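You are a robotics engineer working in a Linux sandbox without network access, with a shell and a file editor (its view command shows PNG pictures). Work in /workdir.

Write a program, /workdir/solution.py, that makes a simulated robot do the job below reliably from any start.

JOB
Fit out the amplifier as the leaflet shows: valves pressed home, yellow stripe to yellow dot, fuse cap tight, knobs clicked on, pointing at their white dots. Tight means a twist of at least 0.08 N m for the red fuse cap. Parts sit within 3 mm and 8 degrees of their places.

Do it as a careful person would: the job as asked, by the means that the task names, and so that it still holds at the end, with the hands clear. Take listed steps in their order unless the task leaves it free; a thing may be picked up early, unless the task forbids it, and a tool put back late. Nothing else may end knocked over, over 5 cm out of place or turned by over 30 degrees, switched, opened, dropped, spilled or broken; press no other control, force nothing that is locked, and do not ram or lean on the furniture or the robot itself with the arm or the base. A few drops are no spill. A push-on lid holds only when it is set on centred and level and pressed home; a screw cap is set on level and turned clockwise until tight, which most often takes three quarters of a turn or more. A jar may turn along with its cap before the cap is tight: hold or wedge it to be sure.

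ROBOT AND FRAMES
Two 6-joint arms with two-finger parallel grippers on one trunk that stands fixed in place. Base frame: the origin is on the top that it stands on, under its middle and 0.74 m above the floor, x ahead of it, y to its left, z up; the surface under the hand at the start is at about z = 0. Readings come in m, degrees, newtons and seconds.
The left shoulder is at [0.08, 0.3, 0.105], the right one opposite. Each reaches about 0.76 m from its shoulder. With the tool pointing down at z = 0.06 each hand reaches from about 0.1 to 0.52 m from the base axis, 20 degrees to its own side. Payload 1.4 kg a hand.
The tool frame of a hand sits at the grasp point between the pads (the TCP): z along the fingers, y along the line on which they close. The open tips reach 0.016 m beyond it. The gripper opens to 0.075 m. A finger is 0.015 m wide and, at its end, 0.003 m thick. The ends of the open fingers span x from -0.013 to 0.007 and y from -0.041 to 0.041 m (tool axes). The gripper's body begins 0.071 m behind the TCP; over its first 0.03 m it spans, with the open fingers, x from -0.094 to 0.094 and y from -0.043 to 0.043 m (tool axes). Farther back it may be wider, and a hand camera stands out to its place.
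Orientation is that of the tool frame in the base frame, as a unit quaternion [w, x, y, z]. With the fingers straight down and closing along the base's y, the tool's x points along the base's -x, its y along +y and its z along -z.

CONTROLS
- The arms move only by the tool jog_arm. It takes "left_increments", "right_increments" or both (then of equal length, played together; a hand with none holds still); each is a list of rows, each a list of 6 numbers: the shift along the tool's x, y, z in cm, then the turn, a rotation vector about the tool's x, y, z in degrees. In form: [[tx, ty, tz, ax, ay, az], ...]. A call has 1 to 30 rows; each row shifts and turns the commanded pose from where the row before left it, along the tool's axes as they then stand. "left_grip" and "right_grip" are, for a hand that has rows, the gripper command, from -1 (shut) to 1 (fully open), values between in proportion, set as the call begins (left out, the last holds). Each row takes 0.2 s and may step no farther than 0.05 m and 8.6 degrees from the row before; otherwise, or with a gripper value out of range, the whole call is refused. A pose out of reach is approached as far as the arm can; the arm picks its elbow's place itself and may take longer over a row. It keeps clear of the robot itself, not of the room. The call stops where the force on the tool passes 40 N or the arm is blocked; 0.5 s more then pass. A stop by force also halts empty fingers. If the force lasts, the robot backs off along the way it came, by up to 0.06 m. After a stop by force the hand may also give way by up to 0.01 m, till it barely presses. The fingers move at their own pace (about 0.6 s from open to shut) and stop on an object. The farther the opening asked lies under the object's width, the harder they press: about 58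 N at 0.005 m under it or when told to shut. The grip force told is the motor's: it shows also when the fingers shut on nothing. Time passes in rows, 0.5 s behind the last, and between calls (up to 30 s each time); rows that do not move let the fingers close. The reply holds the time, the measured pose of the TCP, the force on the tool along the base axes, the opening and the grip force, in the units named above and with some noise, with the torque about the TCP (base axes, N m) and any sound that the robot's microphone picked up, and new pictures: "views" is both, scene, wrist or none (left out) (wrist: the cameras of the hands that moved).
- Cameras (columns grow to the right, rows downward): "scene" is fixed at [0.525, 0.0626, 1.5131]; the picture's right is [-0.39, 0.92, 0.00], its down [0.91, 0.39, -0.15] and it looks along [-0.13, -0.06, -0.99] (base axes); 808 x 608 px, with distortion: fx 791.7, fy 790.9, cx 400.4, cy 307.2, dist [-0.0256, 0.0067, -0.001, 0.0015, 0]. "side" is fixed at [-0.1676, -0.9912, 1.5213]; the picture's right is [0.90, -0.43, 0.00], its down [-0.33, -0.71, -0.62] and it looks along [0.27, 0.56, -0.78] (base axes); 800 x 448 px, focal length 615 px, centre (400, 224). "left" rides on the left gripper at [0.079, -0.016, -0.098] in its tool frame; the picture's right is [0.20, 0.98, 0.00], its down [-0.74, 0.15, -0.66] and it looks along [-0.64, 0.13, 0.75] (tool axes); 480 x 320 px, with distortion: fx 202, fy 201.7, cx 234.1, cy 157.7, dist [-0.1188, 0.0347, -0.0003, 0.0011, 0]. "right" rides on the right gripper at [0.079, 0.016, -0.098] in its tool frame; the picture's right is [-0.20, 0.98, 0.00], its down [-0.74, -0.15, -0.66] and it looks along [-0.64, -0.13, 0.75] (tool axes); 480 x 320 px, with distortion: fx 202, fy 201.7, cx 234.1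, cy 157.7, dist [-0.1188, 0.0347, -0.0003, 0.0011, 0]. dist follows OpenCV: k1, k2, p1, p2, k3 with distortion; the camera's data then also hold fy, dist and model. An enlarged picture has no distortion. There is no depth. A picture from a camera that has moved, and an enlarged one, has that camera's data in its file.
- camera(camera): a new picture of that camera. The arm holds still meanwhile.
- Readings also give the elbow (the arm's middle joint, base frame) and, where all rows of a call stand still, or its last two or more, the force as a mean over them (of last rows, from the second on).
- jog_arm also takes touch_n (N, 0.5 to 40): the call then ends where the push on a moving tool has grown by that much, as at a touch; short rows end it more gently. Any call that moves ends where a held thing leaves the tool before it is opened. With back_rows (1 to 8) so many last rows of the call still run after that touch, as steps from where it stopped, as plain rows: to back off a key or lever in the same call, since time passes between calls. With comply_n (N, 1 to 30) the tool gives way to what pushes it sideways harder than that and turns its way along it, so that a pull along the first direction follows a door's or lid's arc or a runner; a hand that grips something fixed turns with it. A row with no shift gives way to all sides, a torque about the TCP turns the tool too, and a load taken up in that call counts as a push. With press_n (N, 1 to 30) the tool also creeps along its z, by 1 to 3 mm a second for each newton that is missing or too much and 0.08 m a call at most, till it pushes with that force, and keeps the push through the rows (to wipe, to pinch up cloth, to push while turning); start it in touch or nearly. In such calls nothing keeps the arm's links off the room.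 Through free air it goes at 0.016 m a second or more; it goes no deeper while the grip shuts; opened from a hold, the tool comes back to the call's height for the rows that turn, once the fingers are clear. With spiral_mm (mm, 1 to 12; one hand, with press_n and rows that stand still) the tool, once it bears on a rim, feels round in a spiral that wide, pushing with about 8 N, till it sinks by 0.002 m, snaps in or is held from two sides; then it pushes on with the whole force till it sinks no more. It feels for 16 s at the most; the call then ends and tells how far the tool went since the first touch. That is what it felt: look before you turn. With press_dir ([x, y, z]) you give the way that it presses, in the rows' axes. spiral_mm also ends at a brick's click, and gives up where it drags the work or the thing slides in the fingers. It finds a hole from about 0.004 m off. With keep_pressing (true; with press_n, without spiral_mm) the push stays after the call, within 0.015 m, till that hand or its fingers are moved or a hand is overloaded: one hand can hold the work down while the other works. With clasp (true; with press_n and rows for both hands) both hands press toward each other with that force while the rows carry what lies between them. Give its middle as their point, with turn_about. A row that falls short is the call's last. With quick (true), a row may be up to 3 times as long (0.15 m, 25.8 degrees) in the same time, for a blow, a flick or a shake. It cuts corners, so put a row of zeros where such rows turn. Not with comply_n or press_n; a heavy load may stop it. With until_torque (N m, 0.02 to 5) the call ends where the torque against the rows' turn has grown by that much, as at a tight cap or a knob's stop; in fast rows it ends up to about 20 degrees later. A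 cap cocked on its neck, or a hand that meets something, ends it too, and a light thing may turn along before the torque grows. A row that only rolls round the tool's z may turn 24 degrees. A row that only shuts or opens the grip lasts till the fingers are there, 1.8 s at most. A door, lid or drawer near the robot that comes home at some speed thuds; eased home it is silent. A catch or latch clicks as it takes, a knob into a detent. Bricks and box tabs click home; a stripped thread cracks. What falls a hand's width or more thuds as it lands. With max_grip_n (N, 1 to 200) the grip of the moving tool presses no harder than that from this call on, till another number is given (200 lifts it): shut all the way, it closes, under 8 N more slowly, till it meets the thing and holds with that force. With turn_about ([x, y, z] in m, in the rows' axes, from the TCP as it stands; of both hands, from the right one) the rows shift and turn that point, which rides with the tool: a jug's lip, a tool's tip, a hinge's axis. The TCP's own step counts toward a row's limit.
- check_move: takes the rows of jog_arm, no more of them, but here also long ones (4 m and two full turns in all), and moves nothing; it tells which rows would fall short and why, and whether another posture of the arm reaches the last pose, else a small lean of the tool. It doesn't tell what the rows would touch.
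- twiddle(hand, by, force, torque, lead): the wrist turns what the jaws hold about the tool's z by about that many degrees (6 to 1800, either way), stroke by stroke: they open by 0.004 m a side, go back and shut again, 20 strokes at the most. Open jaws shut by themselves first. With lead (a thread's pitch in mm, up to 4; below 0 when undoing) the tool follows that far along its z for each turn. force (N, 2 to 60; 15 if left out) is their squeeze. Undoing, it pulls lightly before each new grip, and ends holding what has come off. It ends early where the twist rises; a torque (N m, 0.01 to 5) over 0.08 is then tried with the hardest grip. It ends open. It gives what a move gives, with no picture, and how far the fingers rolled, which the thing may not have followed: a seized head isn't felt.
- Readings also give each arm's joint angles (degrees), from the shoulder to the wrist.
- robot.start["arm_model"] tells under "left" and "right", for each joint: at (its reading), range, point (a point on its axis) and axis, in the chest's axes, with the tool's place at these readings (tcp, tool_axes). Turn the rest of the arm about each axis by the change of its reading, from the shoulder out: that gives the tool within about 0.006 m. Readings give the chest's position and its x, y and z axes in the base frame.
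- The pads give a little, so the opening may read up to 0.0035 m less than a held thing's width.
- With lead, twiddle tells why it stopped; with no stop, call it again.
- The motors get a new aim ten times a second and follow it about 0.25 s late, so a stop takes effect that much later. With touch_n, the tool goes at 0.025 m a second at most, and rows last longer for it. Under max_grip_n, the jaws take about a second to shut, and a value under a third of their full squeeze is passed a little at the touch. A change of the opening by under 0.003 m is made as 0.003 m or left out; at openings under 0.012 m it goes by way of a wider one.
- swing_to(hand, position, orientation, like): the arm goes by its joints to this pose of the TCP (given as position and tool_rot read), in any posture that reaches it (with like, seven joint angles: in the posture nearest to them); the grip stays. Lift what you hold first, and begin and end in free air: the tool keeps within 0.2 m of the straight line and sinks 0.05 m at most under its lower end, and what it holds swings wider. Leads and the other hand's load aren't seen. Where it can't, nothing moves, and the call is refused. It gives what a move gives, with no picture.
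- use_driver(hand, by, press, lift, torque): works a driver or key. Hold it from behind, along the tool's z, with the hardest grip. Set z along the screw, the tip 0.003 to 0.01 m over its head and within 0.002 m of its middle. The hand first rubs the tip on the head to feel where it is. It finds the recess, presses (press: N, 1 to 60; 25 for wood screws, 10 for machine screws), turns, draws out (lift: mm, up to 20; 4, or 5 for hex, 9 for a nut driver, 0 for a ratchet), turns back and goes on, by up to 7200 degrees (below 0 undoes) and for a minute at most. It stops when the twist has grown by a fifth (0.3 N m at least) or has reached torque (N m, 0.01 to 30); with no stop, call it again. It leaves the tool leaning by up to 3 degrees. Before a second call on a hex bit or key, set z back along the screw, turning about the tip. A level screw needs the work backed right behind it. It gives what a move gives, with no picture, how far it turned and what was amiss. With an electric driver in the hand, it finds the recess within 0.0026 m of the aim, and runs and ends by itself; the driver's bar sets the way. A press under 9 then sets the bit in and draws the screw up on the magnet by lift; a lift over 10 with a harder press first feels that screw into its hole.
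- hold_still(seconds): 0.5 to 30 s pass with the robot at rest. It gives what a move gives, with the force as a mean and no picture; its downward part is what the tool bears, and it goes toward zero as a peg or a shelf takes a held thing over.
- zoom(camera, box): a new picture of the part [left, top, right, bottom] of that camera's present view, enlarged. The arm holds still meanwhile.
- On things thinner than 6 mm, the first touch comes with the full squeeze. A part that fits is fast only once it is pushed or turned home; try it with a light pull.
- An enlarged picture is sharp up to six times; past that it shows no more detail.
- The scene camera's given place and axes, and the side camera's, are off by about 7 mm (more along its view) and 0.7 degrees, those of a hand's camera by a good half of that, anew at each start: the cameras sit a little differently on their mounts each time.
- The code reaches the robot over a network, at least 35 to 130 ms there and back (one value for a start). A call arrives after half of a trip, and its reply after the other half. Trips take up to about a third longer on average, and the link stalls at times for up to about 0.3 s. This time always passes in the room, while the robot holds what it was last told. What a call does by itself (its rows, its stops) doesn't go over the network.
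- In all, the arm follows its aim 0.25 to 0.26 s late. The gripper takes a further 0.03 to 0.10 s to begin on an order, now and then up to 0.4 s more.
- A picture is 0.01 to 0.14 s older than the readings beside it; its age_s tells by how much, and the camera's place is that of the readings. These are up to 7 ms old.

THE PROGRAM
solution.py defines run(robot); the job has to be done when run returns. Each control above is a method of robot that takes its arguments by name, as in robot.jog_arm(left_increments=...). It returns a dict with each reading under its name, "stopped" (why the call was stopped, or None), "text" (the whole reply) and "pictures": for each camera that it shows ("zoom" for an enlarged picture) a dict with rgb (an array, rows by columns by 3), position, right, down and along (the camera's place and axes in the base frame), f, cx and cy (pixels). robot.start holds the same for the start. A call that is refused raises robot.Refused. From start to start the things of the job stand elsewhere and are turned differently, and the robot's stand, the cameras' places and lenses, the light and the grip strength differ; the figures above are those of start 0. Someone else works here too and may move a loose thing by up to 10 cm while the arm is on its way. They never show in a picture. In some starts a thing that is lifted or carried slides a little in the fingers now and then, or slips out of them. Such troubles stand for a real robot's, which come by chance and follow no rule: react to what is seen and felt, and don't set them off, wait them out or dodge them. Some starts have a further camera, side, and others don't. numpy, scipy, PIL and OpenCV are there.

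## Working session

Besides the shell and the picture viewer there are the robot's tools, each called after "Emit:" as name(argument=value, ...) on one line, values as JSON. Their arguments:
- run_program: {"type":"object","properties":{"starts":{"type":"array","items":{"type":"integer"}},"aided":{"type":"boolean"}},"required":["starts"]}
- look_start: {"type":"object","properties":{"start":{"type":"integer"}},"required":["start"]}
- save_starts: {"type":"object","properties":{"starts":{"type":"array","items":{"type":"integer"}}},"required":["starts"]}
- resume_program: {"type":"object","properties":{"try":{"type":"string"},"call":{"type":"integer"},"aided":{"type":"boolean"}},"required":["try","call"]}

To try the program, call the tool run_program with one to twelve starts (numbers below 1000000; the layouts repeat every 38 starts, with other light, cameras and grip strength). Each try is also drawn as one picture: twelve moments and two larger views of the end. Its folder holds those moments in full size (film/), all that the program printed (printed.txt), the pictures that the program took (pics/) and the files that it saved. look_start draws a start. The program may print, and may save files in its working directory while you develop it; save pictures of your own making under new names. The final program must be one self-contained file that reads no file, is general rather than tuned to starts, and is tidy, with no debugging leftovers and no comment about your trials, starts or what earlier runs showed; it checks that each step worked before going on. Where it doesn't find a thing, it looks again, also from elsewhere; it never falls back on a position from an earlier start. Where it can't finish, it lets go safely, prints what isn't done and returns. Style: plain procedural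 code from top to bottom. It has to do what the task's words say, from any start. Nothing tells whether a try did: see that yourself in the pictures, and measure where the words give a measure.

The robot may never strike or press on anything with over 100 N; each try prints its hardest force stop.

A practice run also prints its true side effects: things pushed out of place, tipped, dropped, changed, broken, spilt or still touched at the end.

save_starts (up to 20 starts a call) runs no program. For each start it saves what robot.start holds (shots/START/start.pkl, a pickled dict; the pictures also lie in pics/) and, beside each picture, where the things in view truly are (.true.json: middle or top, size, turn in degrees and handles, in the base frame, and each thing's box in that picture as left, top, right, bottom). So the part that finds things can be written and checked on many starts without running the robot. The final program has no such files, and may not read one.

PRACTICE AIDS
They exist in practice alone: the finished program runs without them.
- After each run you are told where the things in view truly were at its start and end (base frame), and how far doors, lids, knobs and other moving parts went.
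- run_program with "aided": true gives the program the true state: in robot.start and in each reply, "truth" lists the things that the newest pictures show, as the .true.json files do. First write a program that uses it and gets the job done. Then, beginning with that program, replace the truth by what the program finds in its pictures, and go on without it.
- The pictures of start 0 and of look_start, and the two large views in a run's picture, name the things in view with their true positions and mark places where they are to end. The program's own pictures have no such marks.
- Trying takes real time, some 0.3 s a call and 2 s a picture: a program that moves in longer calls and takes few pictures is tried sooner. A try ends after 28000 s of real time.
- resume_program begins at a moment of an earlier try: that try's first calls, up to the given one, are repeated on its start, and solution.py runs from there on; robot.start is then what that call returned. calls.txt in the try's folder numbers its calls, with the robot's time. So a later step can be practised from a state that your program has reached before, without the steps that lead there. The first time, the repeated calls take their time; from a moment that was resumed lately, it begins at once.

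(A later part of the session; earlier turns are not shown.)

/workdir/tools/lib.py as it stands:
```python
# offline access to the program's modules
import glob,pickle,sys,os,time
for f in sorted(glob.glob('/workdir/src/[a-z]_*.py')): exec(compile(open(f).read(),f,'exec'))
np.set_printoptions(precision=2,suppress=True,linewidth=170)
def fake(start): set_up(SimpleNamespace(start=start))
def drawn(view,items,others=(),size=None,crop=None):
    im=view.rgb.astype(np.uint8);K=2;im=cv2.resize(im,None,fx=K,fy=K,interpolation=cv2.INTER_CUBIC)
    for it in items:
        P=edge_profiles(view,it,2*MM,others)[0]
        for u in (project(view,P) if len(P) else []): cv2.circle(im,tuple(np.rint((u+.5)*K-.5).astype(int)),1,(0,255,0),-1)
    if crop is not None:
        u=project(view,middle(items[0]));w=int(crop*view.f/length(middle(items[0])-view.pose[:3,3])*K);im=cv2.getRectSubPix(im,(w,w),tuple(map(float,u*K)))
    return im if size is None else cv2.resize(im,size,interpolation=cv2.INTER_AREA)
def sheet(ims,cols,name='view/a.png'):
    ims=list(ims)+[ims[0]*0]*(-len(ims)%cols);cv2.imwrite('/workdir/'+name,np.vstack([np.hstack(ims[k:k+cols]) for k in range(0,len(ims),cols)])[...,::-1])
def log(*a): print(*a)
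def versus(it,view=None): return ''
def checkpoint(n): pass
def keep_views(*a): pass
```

Emit:
run_program(starts=[241,242,245,246,247,248,249,250,251,258,259,261], aided=false)

```text
start 241: the program ran to its end; ended at 2049 s after 1338 calls; force stops 0; side effects: none; picture: runs/048_start241/film.png
truly, at the start (base frame, m): amplifier chassis middle [0.352, -0.345, 0.052], turned -88.0 degrees; screening can middle [0.121, -0.51, 0.04], turned -93.0 degrees; screening can middle [0.342, -0.689, 0.04], turned 47.0 degrees; cartridge fuse middle [0.434, -0.643, 0.02], turned -95.0 degrees; tall valve middle [0.242, 0.016, 0.015], turned 84.0 degrees; tall valve middle [0.36, -0.131, 0.057], turned -90.0 degrees; tall valve middle [0.372, 0.019, 0.015], turned -41.0 degrees; tall valve middle [0.465, 0.04, 0.015], turned 153.0 degrees; fat valve middle [0.548, -0.104, 0.023], turned 169.0 degrees; short valve middle [0.138, -0.195, 0.016], turned 180.0 degrees; short valve middle [0.383, -0.61, 0.018], turned 175.0 degrees; red fuse cap middle [0.199, -0.634, 0.013], turned 89.0 degrees; cream knob middle [0.28, -0.573, 0.009], turned -63.0 degrees; cream knob middle [0.106, -0.415, 0.009], turned -143.0 degrees; cream knob middle [0.116, -0.593, 0.009], turned -36.0 degrees; black key middle [0.416, 0.293, 0.017], turned -90.0 degrees
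truly, at the end (base frame, m): amplifier chassis middle [0.352, -0.345, 0.052], turned -88.0 degrees; screening can middle [0.293, -0.287, 0.092], turned 34.0 degrees; screening can middle [0.292, -0.223, 0.092], turned 104.0 degrees; tall valve middle [0.359, -0.337, 0.105], turned -89.0 degrees; tall valve middle [0.355, -0.221, 0.105], turned -90.0 degrees; tall valve middle [0.36, -0.395, 0.105], turned -85.0 degrees; tall valve middle [0.357, -0.279, 0.105], turned -88.0 degrees; fat valve middle [0.362, -0.463, 0.11], turned -87.0 degrees; short valve middle [0.293, -0.286, 0.089], turned -87.0 degrees; short valve middle [0.291, -0.223, 0.089], turned -90.0 degrees; red fuse cap middle [0.295, -0.342, 0.076], turned 0.0 degrees; cream knob middle [0.296, -0.39, 0.065], turned -86.0 degrees; cream knob middle [0.298, -0.472, 0.065], turned -87.0 degrees; cream knob middle [0.297, -0.431, 0.065], turned -88.0 degrees; key stop rail middle [0.21, 0.49, 0.007], turned -90.0 degrees; brass thumb nut middle [0.212, 0.32, 0.008], turned -90.0 degrees
348 s: fitted a tall valve
497 s: fitted a tall valve
654 s: fitted a tall valve
810 s: fitted a tall valve
1038 s: fitted a fat valve
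1153 s: fitted a short valve
1450 s: fitted a short valve
1483 s: fitted a screening can
1520 s: fitted a screening can
1549 s: fitted a fuse
1854 s: fitted a fuse cap
1897 s: fitted a knob
1942 s: fitted a knob
1958 s: the right arm stopped: row 1 (row 1: the arm would meet the robot's body; short by 0.003 m and 1.0 degrees); looking again
2045 s: fitted a knob

start 242: the program ran to its end; ended at 1533 s after 951 calls; force stops 0; side effects: none; picture: runs/048_start242/film.png
truly, at the start (base frame, m): amplifier chassis middle [0.38, -0.056, 0.052], turned -87.0 degrees; screening can middle [0.492, -0.286, 0.04], turned -20.0 degrees; screening can middle [0.288, -0.417, 0.04], turned 62.0 degrees; cartridge fuse middle [0.42, -0.368, 0.02], turned -86.0 degrees; tall valve middle [0.298, 0.338, 0.015], turned 126.0 degrees; tall valve middle [0.36, 0.169, 0.057], turned -90.0 degrees; tall valve middle [0.36, 0.235, 0.057], turned -90.0 degrees; tall valve middle [0.483, 0.313, 0.015], turned -94.0 degrees; fat valve middle [0.586, 0.119, 0.023], turned 150.0 degrees; short valve middle [0.29, 0.169, 0.041], turned -90.0 degrees; short valve middle [0.415, -0.309, 0.041], turned -86.0 degrees; red fuse cap middle [0.346, -0.332, 0.013], turned -59.0 degrees; cream knob middle [0.137, -0.236, 0.009], turned -160.0 degrees; cream knob middle [0.215, -0.185, 0.009], turned -49.0 degrees; cream knob middle [0.211, -0.323, 0.009], turned 9.0 degrees; small valve block middle [0.417, -0.335, 0.009], turned -86.0 degrees
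truly, at the end (base frame, m): amplifier chassis middle [0.38, -0.056, 0.052], turned -87.0 degrees; screening can middle [0.32, 0.002, 0.092], turned -27.0 degrees; screening can middle [0.316, 0.065, 0.092], turned 90.0 degrees; tall valve middle [0.387, -0.047, 0.105], turned -88.0 degrees; tall valve middle [0.384, 0.011, 0.105], turned -89.0 degrees; tall valve middle [0.381, 0.068, 0.105], turned -87.0 degrees; tall valve middle [0.389, -0.105, 0.105], turned -88.0 degrees; fat valve middle [0.393, -0.173, 0.111], turned -89.0 degrees; short valve middle [0.32, 0.001, 0.089], turned -88.0 degrees; short valve middle [0.317, 0.065, 0.089], turned -87.0 degrees; red fuse cap middle [0.323, -0.054, 0.076], turned 20.0 degrees; cream knob middle [0.329, -0.184, 0.065], turned -87.0 degrees; cream knob middle [0.327, -0.143, 0.065], turned -87.0 degrees; cream knob middle [0.325, -0.102, 0.065], turned -88.0 degrees; brass thumb nut middle [0.212, 0.62, 0.008], turned -90.0 degrees
312 s: fitted a tall valve
372 s: fitted a tall valve
402 s: the large block is not where it was; looking again
495 s: fitted a tall valve
655 s: fitted a tall valve
864 s: fitted a fat valve
921 s: fitted a short valve
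995 s: fitted a short valve
1051 s: fitted a screening can
1091 s: fitted a screening can
1121 s: fitted a fuse
1368 s: fitted a fuse cap
1420 s: fitted a knob
1459 s: fitted a knob
1523 s: fitted a knob

start 245: the program ran to its end; ended at 1631 s after 1058 calls; force stops 1, the hardest at 40 N; side effects: none; picture: runs/048_start245/film.png
truly, at the start (base frame, m): amplifier chassis middle [0.381, 0.137, 0.052], turned -91.0 degrees; screening can middle [0.455, -0.229, 0.04], turned 14.0 degrees; screening can middle [0.156, 0.091, 0.04], turned -47.0 degrees; cartridge fuse middle [0.43, -0.143, 0.02], turned -54.0 degrees; tall valve middle [0.183, 0.462, 0.057], turned -103.0 degrees; tall valve middle [0.236, 0.382, 0.057], turned -103.0 degrees; tall valve middle [0.251, 0.447, 0.057], turned -103.0 degrees; tall valve middle [0.545, 0.477, 0.015], turned -108.0 degrees; fat valve middle [0.574, 0.324, 0.023], turned 105.0 degrees; short valve middle [0.168, 0.398, 0.041], turned -103.0 degrees; short valve middle [0.492, -0.091, 0.016], turned 138.0 degrees; red fuse cap middle [0.375, -0.261, 0.013], turned -38.0 degrees; cream knob middle [0.299, -0.112, 0.009], turned 95.0 degrees; cream knob middle [0.215, 0.026, 0.009], turned -8.0 degrees; cream knob middle [0.213, -0.04, 0.009], turned -80.0 degrees; small valve block middle [0.41, -0.116, 0.009], turned -54.0 degrees
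truly, at the end (base frame, m): amplifier chassis middle [0.381, 0.137, 0.052], turned -91.0 degrees; screening can middle [0.325, 0.198, 0.092], turned 133.0 degrees; screening can middle [0.326, 0.261, 0.092], turned 27.0 degrees; tall valve middle [0.39, 0.203, 0.105], turned -91.0 degrees; tall valve middle [0.389, 0.145, 0.105], turned -90.0 degrees; tall valve middle [0.389, 0.261, 0.105], turned -92.0 degrees; tall valve middle [0.388, 0.087, 0.105], turned -92.0 degrees; fat valve middle [0.387, 0.019, 0.111], turned -92.0 degrees; short valve middle [0.325, 0.262, 0.089], turned -89.0 degrees; short valve middle [0.325, 0.198, 0.089], turned -92.0 degrees; red fuse cap middle [0.325, 0.142, 0.076], turned -173.0 degrees; cream knob middle [0.323, 0.012, 0.065], turned -91.0 degrees; cream knob middle [0.324, 0.094, 0.065], turned -89.0 degrees; cream knob middle [0.324, 0.053, 0.065], turned -91.0 degrees; large valve block middle [0.244, 0.414, 0.009], turned -103.0 degrees
366 s: fitted a tall valve
440 s: fitted a tall valve
499 s: fitted a tall valve
608 s: fitted a tall valve
787 s: fitted a fat valve
853 s: fitted a short valve
1029 s: fitted a short valve
1068 s: fitted a screening can
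1122 s: fitted a screening can
1160 s: fitted a fuse
1475 s: fitted a fuse cap
1519 s: fitted a knob
1559 s: fitted a knob
1620 s: fitted a knob

start 246: the program ran to its end; ended at 1709 s after 1035 calls; force stops 1, the hardest at 40 N; side effects: none; picture: runs/048_start246/film.png
truly, at the start (base frame, m): amplifier chassis middle [0.361, 0.133, 0.052], turned 180.0 degrees; screening can middle [0.134, -0.122, 0.04], turned -120.0 degrees; screening can middle [0.459, -0.247, 0.04], turned -144.0 degrees; cartridge fuse middle [0.411, -0.093, 0.02], turned -98.0 degrees; tall valve middle [0.255, 0.451, 0.015], turned 42.0 degrees; tall valve middle [0.36, 0.319, 0.057], turned -90.0 degrees; tall valve middle [0.36, 0.385, 0.057], turned -90.0 degrees; tall valve middle [0.463, 0.465, 0.015], turned 50.0 degrees; fat valve middle [0.529, 0.371, 0.021], turned -1.0 degrees; short valve middle [0.304, 0.276, 0.016], turned -56.0 degrees; short valve middle [0.477, -0.057, 0.016], turned 35.0 degrees; red fuse cap middle [0.381, -0.181, 0.013], turned -177.0 degrees; cream knob middle [0.291, -0.094, 0.009], turned 99.0 degrees; cream knob middle [0.273, -0.031, 0.009], turned -122.0 degrees; cream knob middle [0.215, -0.038, 0.009], turned -37.0 degrees; large valve block middle [0.36, 0.352, 0.009], turned -90.0 degrees
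truly, at the end (base frame, m): amplifier chassis middle [0.361, 0.133, 0.052], turned 180.0 degrees; screening can middle [0.421, 0.19, 0.092], turned -4.0 degrees; screening can middle [0.487, 0.19, 0.092], turned -168.0 degrees; tall valve middle [0.369, 0.125, 0.105], turned 180.0 degrees; tall valve middle [0.485, 0.125, 0.105], turned -180.0 degrees; tall valve middle [0.427, 0.125, 0.105], turned -180.0 degrees; tall valve middle [0.311, 0.126, 0.105], turned 179.0 degrees; fat valve middle [0.243, 0.125, 0.111], turned 180.0 degrees; short valve middle [0.422, 0.189, 0.089], turned -179.0 degrees; short valve middle [0.486, 0.19, 0.089], turned 180.0 degrees; red fuse cap middle [0.366, 0.19, 0.076], turned -126.0 degrees; cream knob middle [0.236, 0.191, 0.065], turned 179.0 degrees; cream knob middle [0.318, 0.19, 0.065], turned 179.0 degrees; cream knob middle [0.277, 0.191, 0.065], turned 180.0 degrees; brass thumb nut middle [0.212, 0.77, 0.008], turned -90.0 degrees
290 s: fitted a tall valve
352 s: fitted a tall valve
526 s: fitted a tall valve
647 s: fitted a tall valve
762 s: fitted a fat valve
979 s: fitted a short valve
1163 s: fitted a short valve
1205 s: fitted a screening can
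1245 s: fitted a screening can
1280 s: fitted a fuse
1553 s: fitted a fuse cap
1609 s: fitted a knob
1656 s: fitted a knob
1703 s: fitted a knob

start 247: the program ran to its end; ended at 1587 s after 1028 calls; force stops 2, the hardest at 40 N; side effects: none; picture: runs/048_start247/film.png
truly, at the start (base frame, m): amplifier chassis middle [0.39, 0.147, 0.052], turned -87.0 degrees; screening can middle [0.148, -0.12, 0.04], turned 146.0 degrees; screening can middle [0.218, 0.12, 0.04], turned 65.0 degrees; cartridge fuse middle [0.408, -0.195, 0.02], turned -75.0 degrees; tall valve middle [0.161, 0.438, 0.015], turned 133.0 degrees; tall valve middle [0.36, 0.369, 0.057], turned -90.0 degrees; tall valve middle [0.31, 0.546, 0.015], turned -94.0 degrees; tall valve middle [0.589, 0.462, 0.015], turned 63.0 degrees; fat valve middle [0.43, 0.369, 0.062], turned -90.0 degrees; short valve middle [0.29, 0.369, 0.041], turned -90.0 degrees; short valve middle [0.396, -0.067, 0.016], turned -37.0 degrees; red fuse cap middle [0.23, -0.199, 0.013], turned 33.0 degrees; cream knob middle [0.201, 0.05, 0.009], turned -178.0 degrees; cream knob middle [0.334, -0.065, 0.009], turned 2.0 degrees; cream knob middle [0.284, -0.102, 0.009], turned -113.0 degrees; large valve block middle [0.36, 0.402, 0.009], turned -90.0 degrees
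truly, at the end (base frame, m): amplifier chassis middle [0.39, 0.147, 0.052], turned -87.0 degrees; screening can middle [0.328, 0.268, 0.092], turned -109.0 degrees; screening can middle [0.33, 0.205, 0.092], turned 142.0 degrees; tall valve middle [0.4, 0.097, 0.105], turned -88.0 degrees; tall valve middle [0.393, 0.271, 0.105], turned -87.0 degrees; tall valve middle [0.395, 0.213, 0.105], turned -87.0 degrees; tall valve middle [0.398, 0.155, 0.105], turned -86.0 degrees; fat valve middle [0.403, 0.029, 0.111], turned -88.0 degrees; short valve middle [0.328, 0.268, 0.089], turned -89.0 degrees; short valve middle [0.33, 0.204, 0.089], turned -86.0 degrees; red fuse cap middle [0.333, 0.148, 0.076], turned 75.0 degrees; cream knob middle [0.335, 0.1, 0.065], turned -88.0 degrees; cream knob middle [0.337, 0.059, 0.065], turned -85.0 degrees; cream knob middle [0.339, 0.018, 0.065], turned -87.0 degrees
298 s: fitted a tall valve
494 s: fitted a tall valve
689 s: fitted a tall valve
804 s: fitted a tall valve
864 s: fitted a fat valve
920 s: fitted a short valve
1042 s: fitted a short valve
1076 s: fitted a screening can
1111 s: fitted a screening can
1153 s: fitted a fuse
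1445 s: fitted a fuse cap
1490 s: fitted a knob
1533 s: fitted a knob
1576 s: fitted a knob

start 248: the program ran to its end; ended at 1853 s after 1121 calls; force stops 0; side effects: none; picture: runs/048_start248/film.png
truly, at the start (base frame, m): amplifier chassis middle [0.335, -0.01, 0.052], turned -90.0 degrees; screening can middle [0.14, -0.06, 0.04], turned 38.0 degrees; screening can middle [0.208, -0.389, 0.04], turned -28.0 degrees; cartridge fuse middle [0.338, -0.333, 0.02], turned -82.0 degrees; tall valve middle [0.314, 0.38, 0.015], turned 51.0 degrees; tall valve middle [0.31, 0.219, 0.057], turned -90.0 degrees; tall valve middle [0.31, 0.285, 0.057], turned -90.0 degrees; tall valve middle [0.513, 0.24, 0.015], turned -134.0 degrees; fat valve middle [0.488, 0.085, 0.023], turned 163.0 degrees; short valve middle [0.24, 0.219, 0.041], turned -90.0 degrees; short valve middle [0.419, -0.242, 0.016], turned -52.0 degrees; red fuse cap middle [0.162, -0.301, 0.013], turned 134.0 degrees; cream knob middle [0.309, -0.211, 0.009], turned -92.0 degrees; cream knob middle [0.244, -0.222, 0.009], turned 94.0 degrees; cream knob middle [0.11, -0.159, 0.009], turned 86.0 degrees; small valve block middle [0.334, -0.3, 0.009], turned -82.0 degrees
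truly, at the end (base frame, m): amplifier chassis middle [0.335, -0.01, 0.052], turned -90.0 degrees; screening can middle [0.277, 0.114, 0.092], turned 172.0 degrees; screening can middle [0.279, 0.049, 0.092], turned -23.0 degrees; tall valve middle [0.342, -0.002, 0.105], turned -87.0 degrees; tall valve middle [0.342, 0.114, 0.105], turned -90.0 degrees; tall valve middle [0.342, 0.056, 0.105], turned -90.0 degrees; tall valve middle [0.341, -0.06, 0.105], turned -88.0 degrees; fat valve middle [0.343, -0.128, 0.111], turned -89.0 degrees; short valve middle [0.278, 0.114, 0.089], turned -91.0 degrees; short valve middle [0.278, 0.05, 0.089], turned -91.0 degrees; red fuse cap middle [0.278, -0.006, 0.076], turned -117.0 degrees; cream knob middle [0.278, -0.095, 0.065], turned -91.0 degrees; cream knob middle [0.278, -0.054, 0.065], turned -92.0 degrees; cream knob middle [0.278, -0.136, 0.065], turned -90.0 degrees
415 s: fitted a tall valve
477 s: fitted a tall valve
640 s: fitted a tall valve
815 s: fitted a tall valve
1013 s: fitted a fat valve
1086 s: fitted a short valve
1204 s: fitted a short valve
1263 s: fitted a screening can
1311 s: fitted a screening can
1345 s: fitted a fuse
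1672 s: fitted a fuse cap
1732 s: fitted a knob
1784 s: fitted a knob
1846 s: fitted a knob

start 249: the program ran to its end; ended at 1928 s after 1150 calls; force stops 0; side effects: none; picture: runs/048_start249/film.png
truly, at the start (base frame, m): amplifier chassis middle [0.373, 0.129, 0.052], turned -88.0 degrees; screening can middle [0.087, -0.099, 0.04], turned -133.0 degrees; screening can middle [0.277, -0.275, 0.04], turned -128.0 degrees; cartridge fuse middle [0.38, -0.17, 0.02], turned -94.0 degrees; tall valve middle [0.202, 0.478, 0.015], turned 83.0 degrees; tall valve middle [0.29, 0.363, 0.057], turned -93.0 degrees; tall valve middle [0.293, 0.429, 0.057], turned -93.0 degrees; tall valve middle [0.504, 0.527, 0.015], turned -141.0 degrees; fat valve middle [0.618, 0.345, 0.023], turned 132.0 degrees; short valve middle [0.22, 0.367, 0.041], turned -93.0 degrees; short valve middle [0.383, -0.11, 0.041], turned -94.0 degrees; red fuse cap middle [0.242, -0.12, 0.013], turned 22.0 degrees; cream knob middle [0.19, -0.05, 0.009], turned -61.0 degrees; cream knob middle [0.219, 0.01, 0.009], turned 12.0 degrees; cream knob middle [0.105, 0.0, 0.009], turned -61.0 degrees; small valve block middle [0.382, -0.137, 0.009], turned -94.0 degrees
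truly, at the end (base frame, m): amplifier chassis middle [0.372, 0.129, 0.052], turned -88.0 degrees; screening can middle [0.311, 0.251, 0.092], turned -6.0 degrees; screening can middle [0.314, 0.188, 0.092], turned -6.0 degrees; tall valve middle [0.381, 0.08, 0.105], turned -88.0 degrees; tall valve middle [0.376, 0.253, 0.105], turned -88.0 degrees; tall valve middle [0.378, 0.195, 0.105], turned -88.0 degrees; tall valve middle [0.379, 0.137, 0.105], turned -88.0 degrees; fat valve middle [0.383, 0.012, 0.111], turned -89.0 degrees; short valve middle [0.313, 0.188, 0.089], turned -90.0 degrees; short valve middle [0.312, 0.252, 0.089], turned -92.0 degrees; red fuse cap middle [0.315, 0.132, 0.076], turned 54.0 degrees; cream knob middle [0.317, 0.084, 0.065], turned -87.0 degrees; cream knob middle [0.319, 0.002, 0.065], turned -88.0 degrees; cream knob middle [0.318, 0.043, 0.065], turned -88.0 degrees; large valve block middle [0.291, 0.396, 0.009], turned -93.0 degrees
329 s: fitted a tall valve
392 s: fitted a tall valve
513 s: fitted a tall valve
609 s: the tall valve does not go in; looking again
690 s: the tall valve does not go in; looking again
766 s: the tall valve does not go in; looking again
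867 s: no tall valve is to be seen; looking again
997 s: fitted a tall valve
1189 s: fitted a fat valve
1253 s: fitted a short valve
1312 s: fitted a short valve
1357 s: fitted a screening can
1418 s: fitted a screening can
1467 s: fitted a fuse
1778 s: fitted a fuse cap
1822 s: fitted a knob
1866 s: fitted a knob
1916 s: fitted a knob

start 250: the program ran to its end; ended at 2103 s after 1189 calls; force stops 0; side effects: none; picture: runs/048_start250/film.png
truly, at the start (base frame, m): amplifier chassis middle [0.335, -0.01, 0.052], turned -90.0 degrees; screening can middle [0.426, -0.387, 0.04], turned -165.0 degrees; screening can middle [0.186, -0.392, 0.04], turned 179.0 degrees; cartridge fuse middle [0.367, -0.29, 0.02], turned -75.0 degrees; tall valve middle [0.24, 0.285, 0.057], turned -90.0 degrees; tall valve middle [0.354, 0.17, 0.051], turned 81.0 degrees; tall valve middle [0.293, 0.366, 0.015], turned 46.0 degrees; tall valve middle [0.514, 0.338, 0.015], turned 40.0 degrees; fat valve middle [0.517, 0.189, 0.023], turned 161.0 degrees; short valve middle [0.24, 0.219, 0.041], turned -90.0 degrees; short valve middle [0.351, -0.232, 0.041], turned -75.0 degrees; red fuse cap middle [0.182, -0.264, 0.013], turned 74.0 degrees; cream knob middle [0.25, -0.227, 0.009], turned -75.0 degrees; cream knob middle [0.11, -0.193, 0.009], turned 153.0 degrees; cream knob middle [0.171, -0.161, 0.009], turned 8.0 degrees; small valve block middle [0.358, -0.258, 0.009], turned -75.0 degrees
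truly, at the end (base frame, m): amplifier chassis middle [0.335, -0.01, 0.052], turned -90.0 degrees; screening can middle [0.278, 0.051, 0.092], turned -96.0 degrees; screening can middle [0.277, 0.114, 0.092], turned -40.0 degrees; tall valve middle [0.342, 0.114, 0.105], turned -92.0 degrees; tall valve middle [0.342, -0.002, 0.105], turned -91.0 degrees; tall valve middle [0.342, 0.056, 0.105], turned -86.0 degrees; tall valve middle [0.343, -0.06, 0.105], turned -90.0 degrees; fat valve middle [0.343, -0.128, 0.111], turned -94.0 degrees; short valve middle [0.278, 0.05, 0.089], turned -89.0 degrees; short valve middle [0.277, 0.114, 0.089], turned -89.0 degrees; red fuse cap middle [0.278, -0.006, 0.076], turned -62.0 degrees; cream knob middle [0.278, -0.095, 0.065], turned -90.0 degrees; cream knob middle [0.278, -0.136, 0.065], turned -91.0 degrees; cream knob middle [0.278, -0.054, 0.065], turned -88.0 degrees; brass thumb nut middle [0.162, 0.67, 0.008], turned -90.0 degrees
605 s: fitted a tall valve
762 s: fitted a tall valve
770 s: the tall valve is not where it was; looking again
950 s: fitted a tall valve
1156 s: fitted a tall valve
1286 s: fitted a fat valve
1361 s: fitted a short valve
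1436 s: fitted a short valve
1492 s: fitted a screening can
1534 s: fitted a screening can
1565 s: fitted a fuse
1881 s: fitted a fuse cap
1902 s: the knob is not where it was; looking again
1970 s: fitted a knob
2029 s: fitted a knob
2094 s: fitted a knob

start 251: the program ran to its end; ended at 1801 s after 1066 calls; force stops 2, the hardest at 40 N; side effects: none; picture: runs/048_start251/film.png
truly, at the start (base frame, m): amplifier chassis middle [0.375, -0.157, 0.052], turned -92.0 degrees; screening can middle [0.453, -0.541, 0.04], turned 107.0 degrees; screening can middle [0.202, -0.112, 0.04], turned -57.0 degrees; cartridge fuse middle [0.399, -0.444, 0.02], turned -89.0 degrees; tall valve middle [0.1, 0.113, 0.015], turned 109.0 degrees; tall valve middle [0.275, 0.093, 0.057], turned -76.0 degrees; tall valve middle [0.258, 0.157, 0.057], turned -76.0 degrees; tall valve middle [0.546, 0.186, 0.015], turned 141.0 degrees; fat valve middle [0.442, 0.139, 0.023], turned -77.0 degrees; short valve middle [0.207, 0.076, 0.041], turned -76.0 degrees; short valve middle [0.464, -0.415, 0.016], turned -93.0 degrees; red fuse cap middle [0.386, -0.53, 0.013], turned -13.0 degrees; cream knob middle [0.303, -0.408, 0.009], turned 51.0 degrees; cream knob middle [0.224, -0.291, 0.009], turned -158.0 degrees; cream knob middle [0.243, -0.461, 0.009], turned -58.0 degrees; white f key middle [0.39, 0.316, 0.011], turned -90.0 degrees
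truly, at the end (base frame, m): amplifier chassis middle [0.375, -0.157, 0.052], turned -92.0 degrees; screening can middle [0.32, -0.095, 0.092], turned 175.0 degrees; screening can middle [0.322, -0.031, 0.092], turned -64.0 degrees; tall valve middle [0.382, -0.149, 0.105], turned -93.0 degrees; tall valve middle [0.388, -0.034, 0.105], turned -92.0 degrees; tall valve middle [0.385, -0.091, 0.105], turned -91.0 degrees; tall valve middle [0.38, -0.207, 0.105], turned -92.0 degrees; fat valve middle [0.377, -0.275, 0.111], turned -91.0 degrees; short valve middle [0.323, -0.031, 0.089], turned -91.0 degrees; short valve middle [0.32, -0.095, 0.089], turned -94.0 degrees; red fuse cap middle [0.318, -0.151, 0.076], turned 44.0 degrees; cream knob middle [0.316, -0.199, 0.065], turned -94.0 degrees; cream knob middle [0.313, -0.281, 0.065], turned -92.0 degrees; cream knob middle [0.315, -0.24, 0.065], turned -92.0 degrees; brass thumb nut middle [0.212, 0.52, 0.008], turned -90.0 degrees
343 s: fitted a tall valve
404 s: fitted a tall valve
573 s: fitted a tall valve
743 s: fitted a tall valve
952 s: fitted a fat valve
1013 s: fitted a short valve
1280 s: fitted a short valve
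1311 s: fitted a screening can
1346 s: fitted a screening can
1379 s: fitted a fuse
1637 s: fitted a fuse cap
1688 s: fitted a knob
1742 s: fitted a knob
1795 s: fitted a knob

start 258: the program ran to its end; ended at 1863 s after 1214 calls; force stops 0; side effects: none; picture: runs/048_start258/film.png
truly, at the start (base frame, m): amplifier chassis middle [0.399, 0.08, 0.052], turned -91.0 degrees; screening can middle [0.153, 0.127, 0.04], turned -114.0 degrees; screening can middle [0.243, -0.046, 0.04], turned 56.0 degrees; cartridge fuse middle [0.424, -0.227, 0.02], turned -83.0 degrees; tall valve middle [0.29, 0.385, 0.057], turned -90.0 degrees; tall valve middle [0.349, 0.264, 0.047], turned -169.0 degrees; tall valve middle [0.41, 0.461, 0.015], turned -98.0 degrees; tall valve middle [0.652, 0.273, 0.015], turned -30.0 degrees; fat valve middle [0.585, 0.302, 0.023], turned -12.0 degrees; short valve middle [0.29, 0.319, 0.041], turned -90.0 degrees; short valve middle [0.495, -0.121, 0.016], turned 168.0 degrees; red fuse cap middle [0.419, -0.296, 0.013], turned 24.0 degrees; cream knob middle [0.304, -0.179, 0.009], turned -50.0 degrees; cream knob middle [0.251, 0.017, 0.009], turned -132.0 degrees; cream knob middle [0.172, -0.085, 0.009], turned -69.0 degrees; large valve block middle [0.36, 0.352, 0.009], turned -90.0 degrees
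truly, at the end (base frame, m): amplifier chassis middle [0.399, 0.08, 0.052], turned -91.0 degrees; screening can middle [0.342, 0.141, 0.092], turned -144.0 degrees; screening can middle [0.343, 0.205, 0.092], turned -176.0 degrees; tall valve middle [0.406, 0.146, 0.105], turned -90.0 degrees; tall valve middle [0.408, 0.204, 0.105], turned -91.0 degrees; tall valve middle [0.405, 0.03, 0.105], turned -94.0 degrees; tall valve middle [0.406, 0.088, 0.105], turned -92.0 degrees; fat valve middle [0.405, -0.038, 0.111], turned -91.0 degrees; short valve middle [0.343, 0.205, 0.089], turned -90.0 degrees; short valve middle [0.342, 0.141, 0.089], turned -91.0 degrees; red fuse cap middle [0.342, 0.085, 0.076], turned 74.0 degrees; cream knob middle [0.341, -0.004, 0.065], turned -91.0 degrees; cream knob middle [0.341, -0.045, 0.065], turned -92.0 degrees; cream knob middle [0.342, 0.037, 0.065], turned -90.0 degrees; brass thumb nut middle [0.212, 0.77, 0.008], turned -90.0 degrees
305 s: fitted a tall valve
363 s: fitted a tall valve
603 s: fitted a tall valve
603 s: no tall valve is to be seen; looking again
732 s: fitted a tall valve
971 s: fitted a fat valve
1038 s: fitted a short valve
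1215 s: fitted a short valve
1254 s: fitted a screening can
1288 s: fitted a screening can
1393 s: fitted a fuse
1716 s: fitted a fuse cap
1753 s: fitted a knob
1812 s: fitted a knob
1853 s: fitted a knob

start 259: the program ran to its end; ended at 1904 s after 1219 calls; force stops 0; side effects: none; picture: runs/048_start259/film.png
truly, at the start (base frame, m): amplifier chassis middle [0.279, 0.035, 0.052], turned 178.0 degrees; screening can middle [0.115, -0.195, 0.04], turned 36.0 degrees; screening can middle [0.352, -0.344, 0.04], turned 163.0 degrees; cartridge fuse middle [0.445, -0.237, 0.02], turned -65.0 degrees; tall valve middle [0.249, 0.39, 0.015], turned 36.0 degrees; tall valve middle [0.43, 0.224, 0.057], turned -96.0 degrees; tall valve middle [0.437, 0.29, 0.057], turned -96.0 degrees; tall valve middle [0.383, 0.373, 0.015], turned 70.0 degrees; fat valve middle [0.558, 0.248, 0.021], turned -51.0 degrees; short valve middle [0.361, 0.231, 0.041], turned -96.0 degrees; short valve middle [0.419, -0.182, 0.041], turned -65.0 degrees; red fuse cap middle [0.175, -0.252, 0.013], turned -24.0 degrees; cream knob middle [0.286, -0.191, 0.009], turned -105.0 degrees; cream knob middle [0.145, -0.122, 0.009], turned -18.0 degrees; cream knob middle [0.204, -0.126, 0.009], turned -92.0 degrees; large valve block middle [0.434, 0.257, 0.009], turned -96.0 degrees
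truly, at the end (base frame, m): amplifier chassis middle [0.279, 0.035, 0.052], turned 178.0 degrees; screening can middle [0.341, 0.09, 0.092], turned 58.0 degrees; screening can middle [0.405, 0.089, 0.092], turned -174.0 degrees; tall valve middle [0.229, 0.029, 0.105], turned 179.0 degrees; tall valve middle [0.403, 0.025, 0.105], turned 179.0 degrees; tall valve middle [0.345, 0.025, 0.105], turned 180.0 degrees; tall valve middle [0.287, 0.027, 0.105], turned -179.0 degrees; fat valve middle [0.161, 0.031, 0.111], turned 176.0 degrees; short valve middle [0.341, 0.09, 0.089], turned 179.0 degrees; short valve middle [0.405, 0.088, 0.089], turned 179.0 degrees; red fuse cap middle [0.285, 0.092, 0.076], turned 15.0 degrees; cream knob middle [0.196, 0.094, 0.065], turned 178.0 degrees; cream knob middle [0.237, 0.093, 0.065], turned 176.0 degrees; cream knob middle [0.155, 0.095, 0.065], turned 178.0 degrees
297 s: fitted a tall valve
353 s: fitted a tall valve
538 s: fitted a tall valve
685 s: fitted a tall valve
831 s: fitted a fat valve
912 s: fitted a short valve
982 s: fitted a short valve
1012 s: the left arm stopped: stopped in row 6 (left hand): the held thing left the tool; the commanded pose is now the measured one; looking again
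1152 s: fitted a screening can
1237 s: fitted a screening can
1276 s: the fuse does not go down; looking again
1346 s: fitted a fuse
1617 s: fitted a fuse cap
1665 s: fitted a knob
1717 s: fitted a knob
1740 s: the knob is not where it was; looking again
1829 s: the knob does not snap home; looking again
1897 s: fitted a knob

start 261: the program ran to its end; ended at 1554 s after 967 calls; force stops 1, the hardest at 40 N; side effects: none; picture: runs/048_start261/film.png
truly, at the start (base frame, m): amplifier chassis middle [0.39, 0.027, 0.052], turned -91.0 degrees; screening can middle [0.346, -0.238, 0.04], turned 29.0 degrees; screening can middle [0.199, 0.038, 0.04], turned -120.0 degrees; cartridge fuse middle [0.46, -0.268, 0.02], turned -69.0 degrees; tall valve middle [0.201, 0.402, 0.015], turned 110.0 degrees; tall valve middle [0.334, 0.25, 0.057], turned -93.0 degrees; tall valve middle [0.44, 0.453, 0.015], turned -101.0 degrees; tall valve middle [0.527, 0.382, 0.015], turned 86.0 degrees; fat valve middle [0.629, 0.239, 0.023], turned -11.0 degrees; short valve middle [0.264, 0.254, 0.041], turned -93.0 degrees; short valve middle [0.439, -0.212, 0.041], turned -69.0 degrees; red fuse cap middle [0.267, -0.31, 0.013], turned -4.0 degrees; cream knob middle [0.24, -0.176, 0.009], turned 41.0 degrees; cream knob middle [0.193, -0.067, 0.009], turned 43.0 degrees; cream knob middle [0.05, -0.105, 0.009], turned 63.0 degrees; large valve block middle [0.336, 0.283, 0.009], turned -93.0 degrees
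truly, at the end (base frame, m): amplifier chassis middle [0.39, 0.027, 0.052], turned -91.0 degrees; screening can middle [0.335, 0.152, 0.092], turned -18.0 degrees; screening can middle [0.334, 0.088, 0.092], turned -31.0 degrees; tall valve middle [0.397, 0.035, 0.105], turned -91.0 degrees; tall valve middle [0.398, 0.151, 0.105], turned -90.0 degrees; tall valve middle [0.396, -0.023, 0.105], turned -91.0 degrees; tall valve middle [0.398, 0.093, 0.105], turned -93.0 degrees; fat valve middle [0.395, -0.091, 0.111], turned -93.0 degrees; short valve middle [0.333, 0.088, 0.089], turned -91.0 degrees; short valve middle [0.334, 0.152, 0.089], turned -91.0 degrees; red fuse cap middle [0.333, 0.032, 0.076], turned 131.0 degrees; cream knob middle [0.332, -0.057, 0.065], turned -91.0 degrees; cream knob middle [0.332, -0.016, 0.065], turned -90.0 degrees; cream knob middle [0.331, -0.098, 0.065], turned -91.0 degrees; brass thumb nut middle [0.212, 0.72, 0.008], turned -90.0 degrees
296 s: fitted a tall valve
451 s: fitted a tall valve
571 s: fitted a tall valve
677 s: fitted a tall valve
799 s: fitted a fat valve
876 s: fitted a short valve
946 s: fitted a short valve
988 s: fitted a screening can
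1025 s: fitted a screening can
1062 s: fitted a fuse
1366 s: fitted a fuse cap
1410 s: fitted a knob
1475 s: fitted a knob
1542 s: fitted a knob
```

```bash
cd /workdir; ls runs/048_start259 | head; ls runs/048_start259/film | head -30; cat tools/final.py | head -30; grep -n -iE "thud|crack|left the tool|heard" runs/048_start*/calls.txt | grep -v snap | cut -c1-200 | head -20; head -3 runs/048_start259/calls.txt | cut -c1-250
```

```text
calls.txt
film
film.png
pics
printed.txt
solution.py
00_0s.png
01_50s.png
02_106s.png
03_166s.png
04_277s.png
05_437s.png
06_677s.png
07_886s.png
08_1101s.png
09_1287s.png
10_1590s.png
11_1904s.png
# final.py <glob>: offsets of seated parts from their seats, from the last truth seen in aided runs
import pickle,glob,re,sys
exec(open('/workdir/tools/lib.py').read())
NAME={'tall':'tall v','fat':'fat v','short':'short v','can':'screen','knob':'knob','cap':'fuse cap'}
allo={}
for d in sorted(glob.glob('runs/'+sys.argv[1])):
    fs=sorted(glob.glob(d+'/v/*.pkl'),key=lambda f:int(re.findall(r'\d+',f)[-1]))
    if not fs: continue
    best={};c=None
    for f in fs[-40:]:
        T=pickle.load(open(f,'rb'))[4] or []
        c=next((t for t in T if 'chassis' in t['name']),c)
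        if not c: continue
        F=shift([*c['centre'][:2],0])@turn(2,c['yaw']*DEG)
        for k,(kind,seat) in enumerate(seats()):
            p=(F@seat)[:3,3]
            for t in T:
                if kind in NAME and NAME[kind] in t['name'] and length(np.array(t['centre'][:2])-p[:2])<.008: best[k]=(kind,(np.array(t['centre'])-p)[:2]*1000,t['tilt'],wrap((t['yaw']-c['yaw'])*DEG)/DEG)
    if not best: continue
    off=np.mean([b[1] for b in best.values() if b[0] in('knob','cap','short')] or [[0,0]],0)
    for b in best.values(): allo.setdefault(b[0],[]).append((length(b[1]-off),b[2],abs(b[3])))
for k,v in allo.items():
    v=np.array(v);print(k,len(v),'off',np.percentile(v[:,0],[50,90,97,100]),'tilt',np.bincount(v[:,1].astype(int)),'spin',np.percentile(v[:,2],[50,90,97,100]) if k not in('can','cap') else '')
1 5.8 s jog_arm
2 11.5 s jog_arm
3 11.6 s zoom
```

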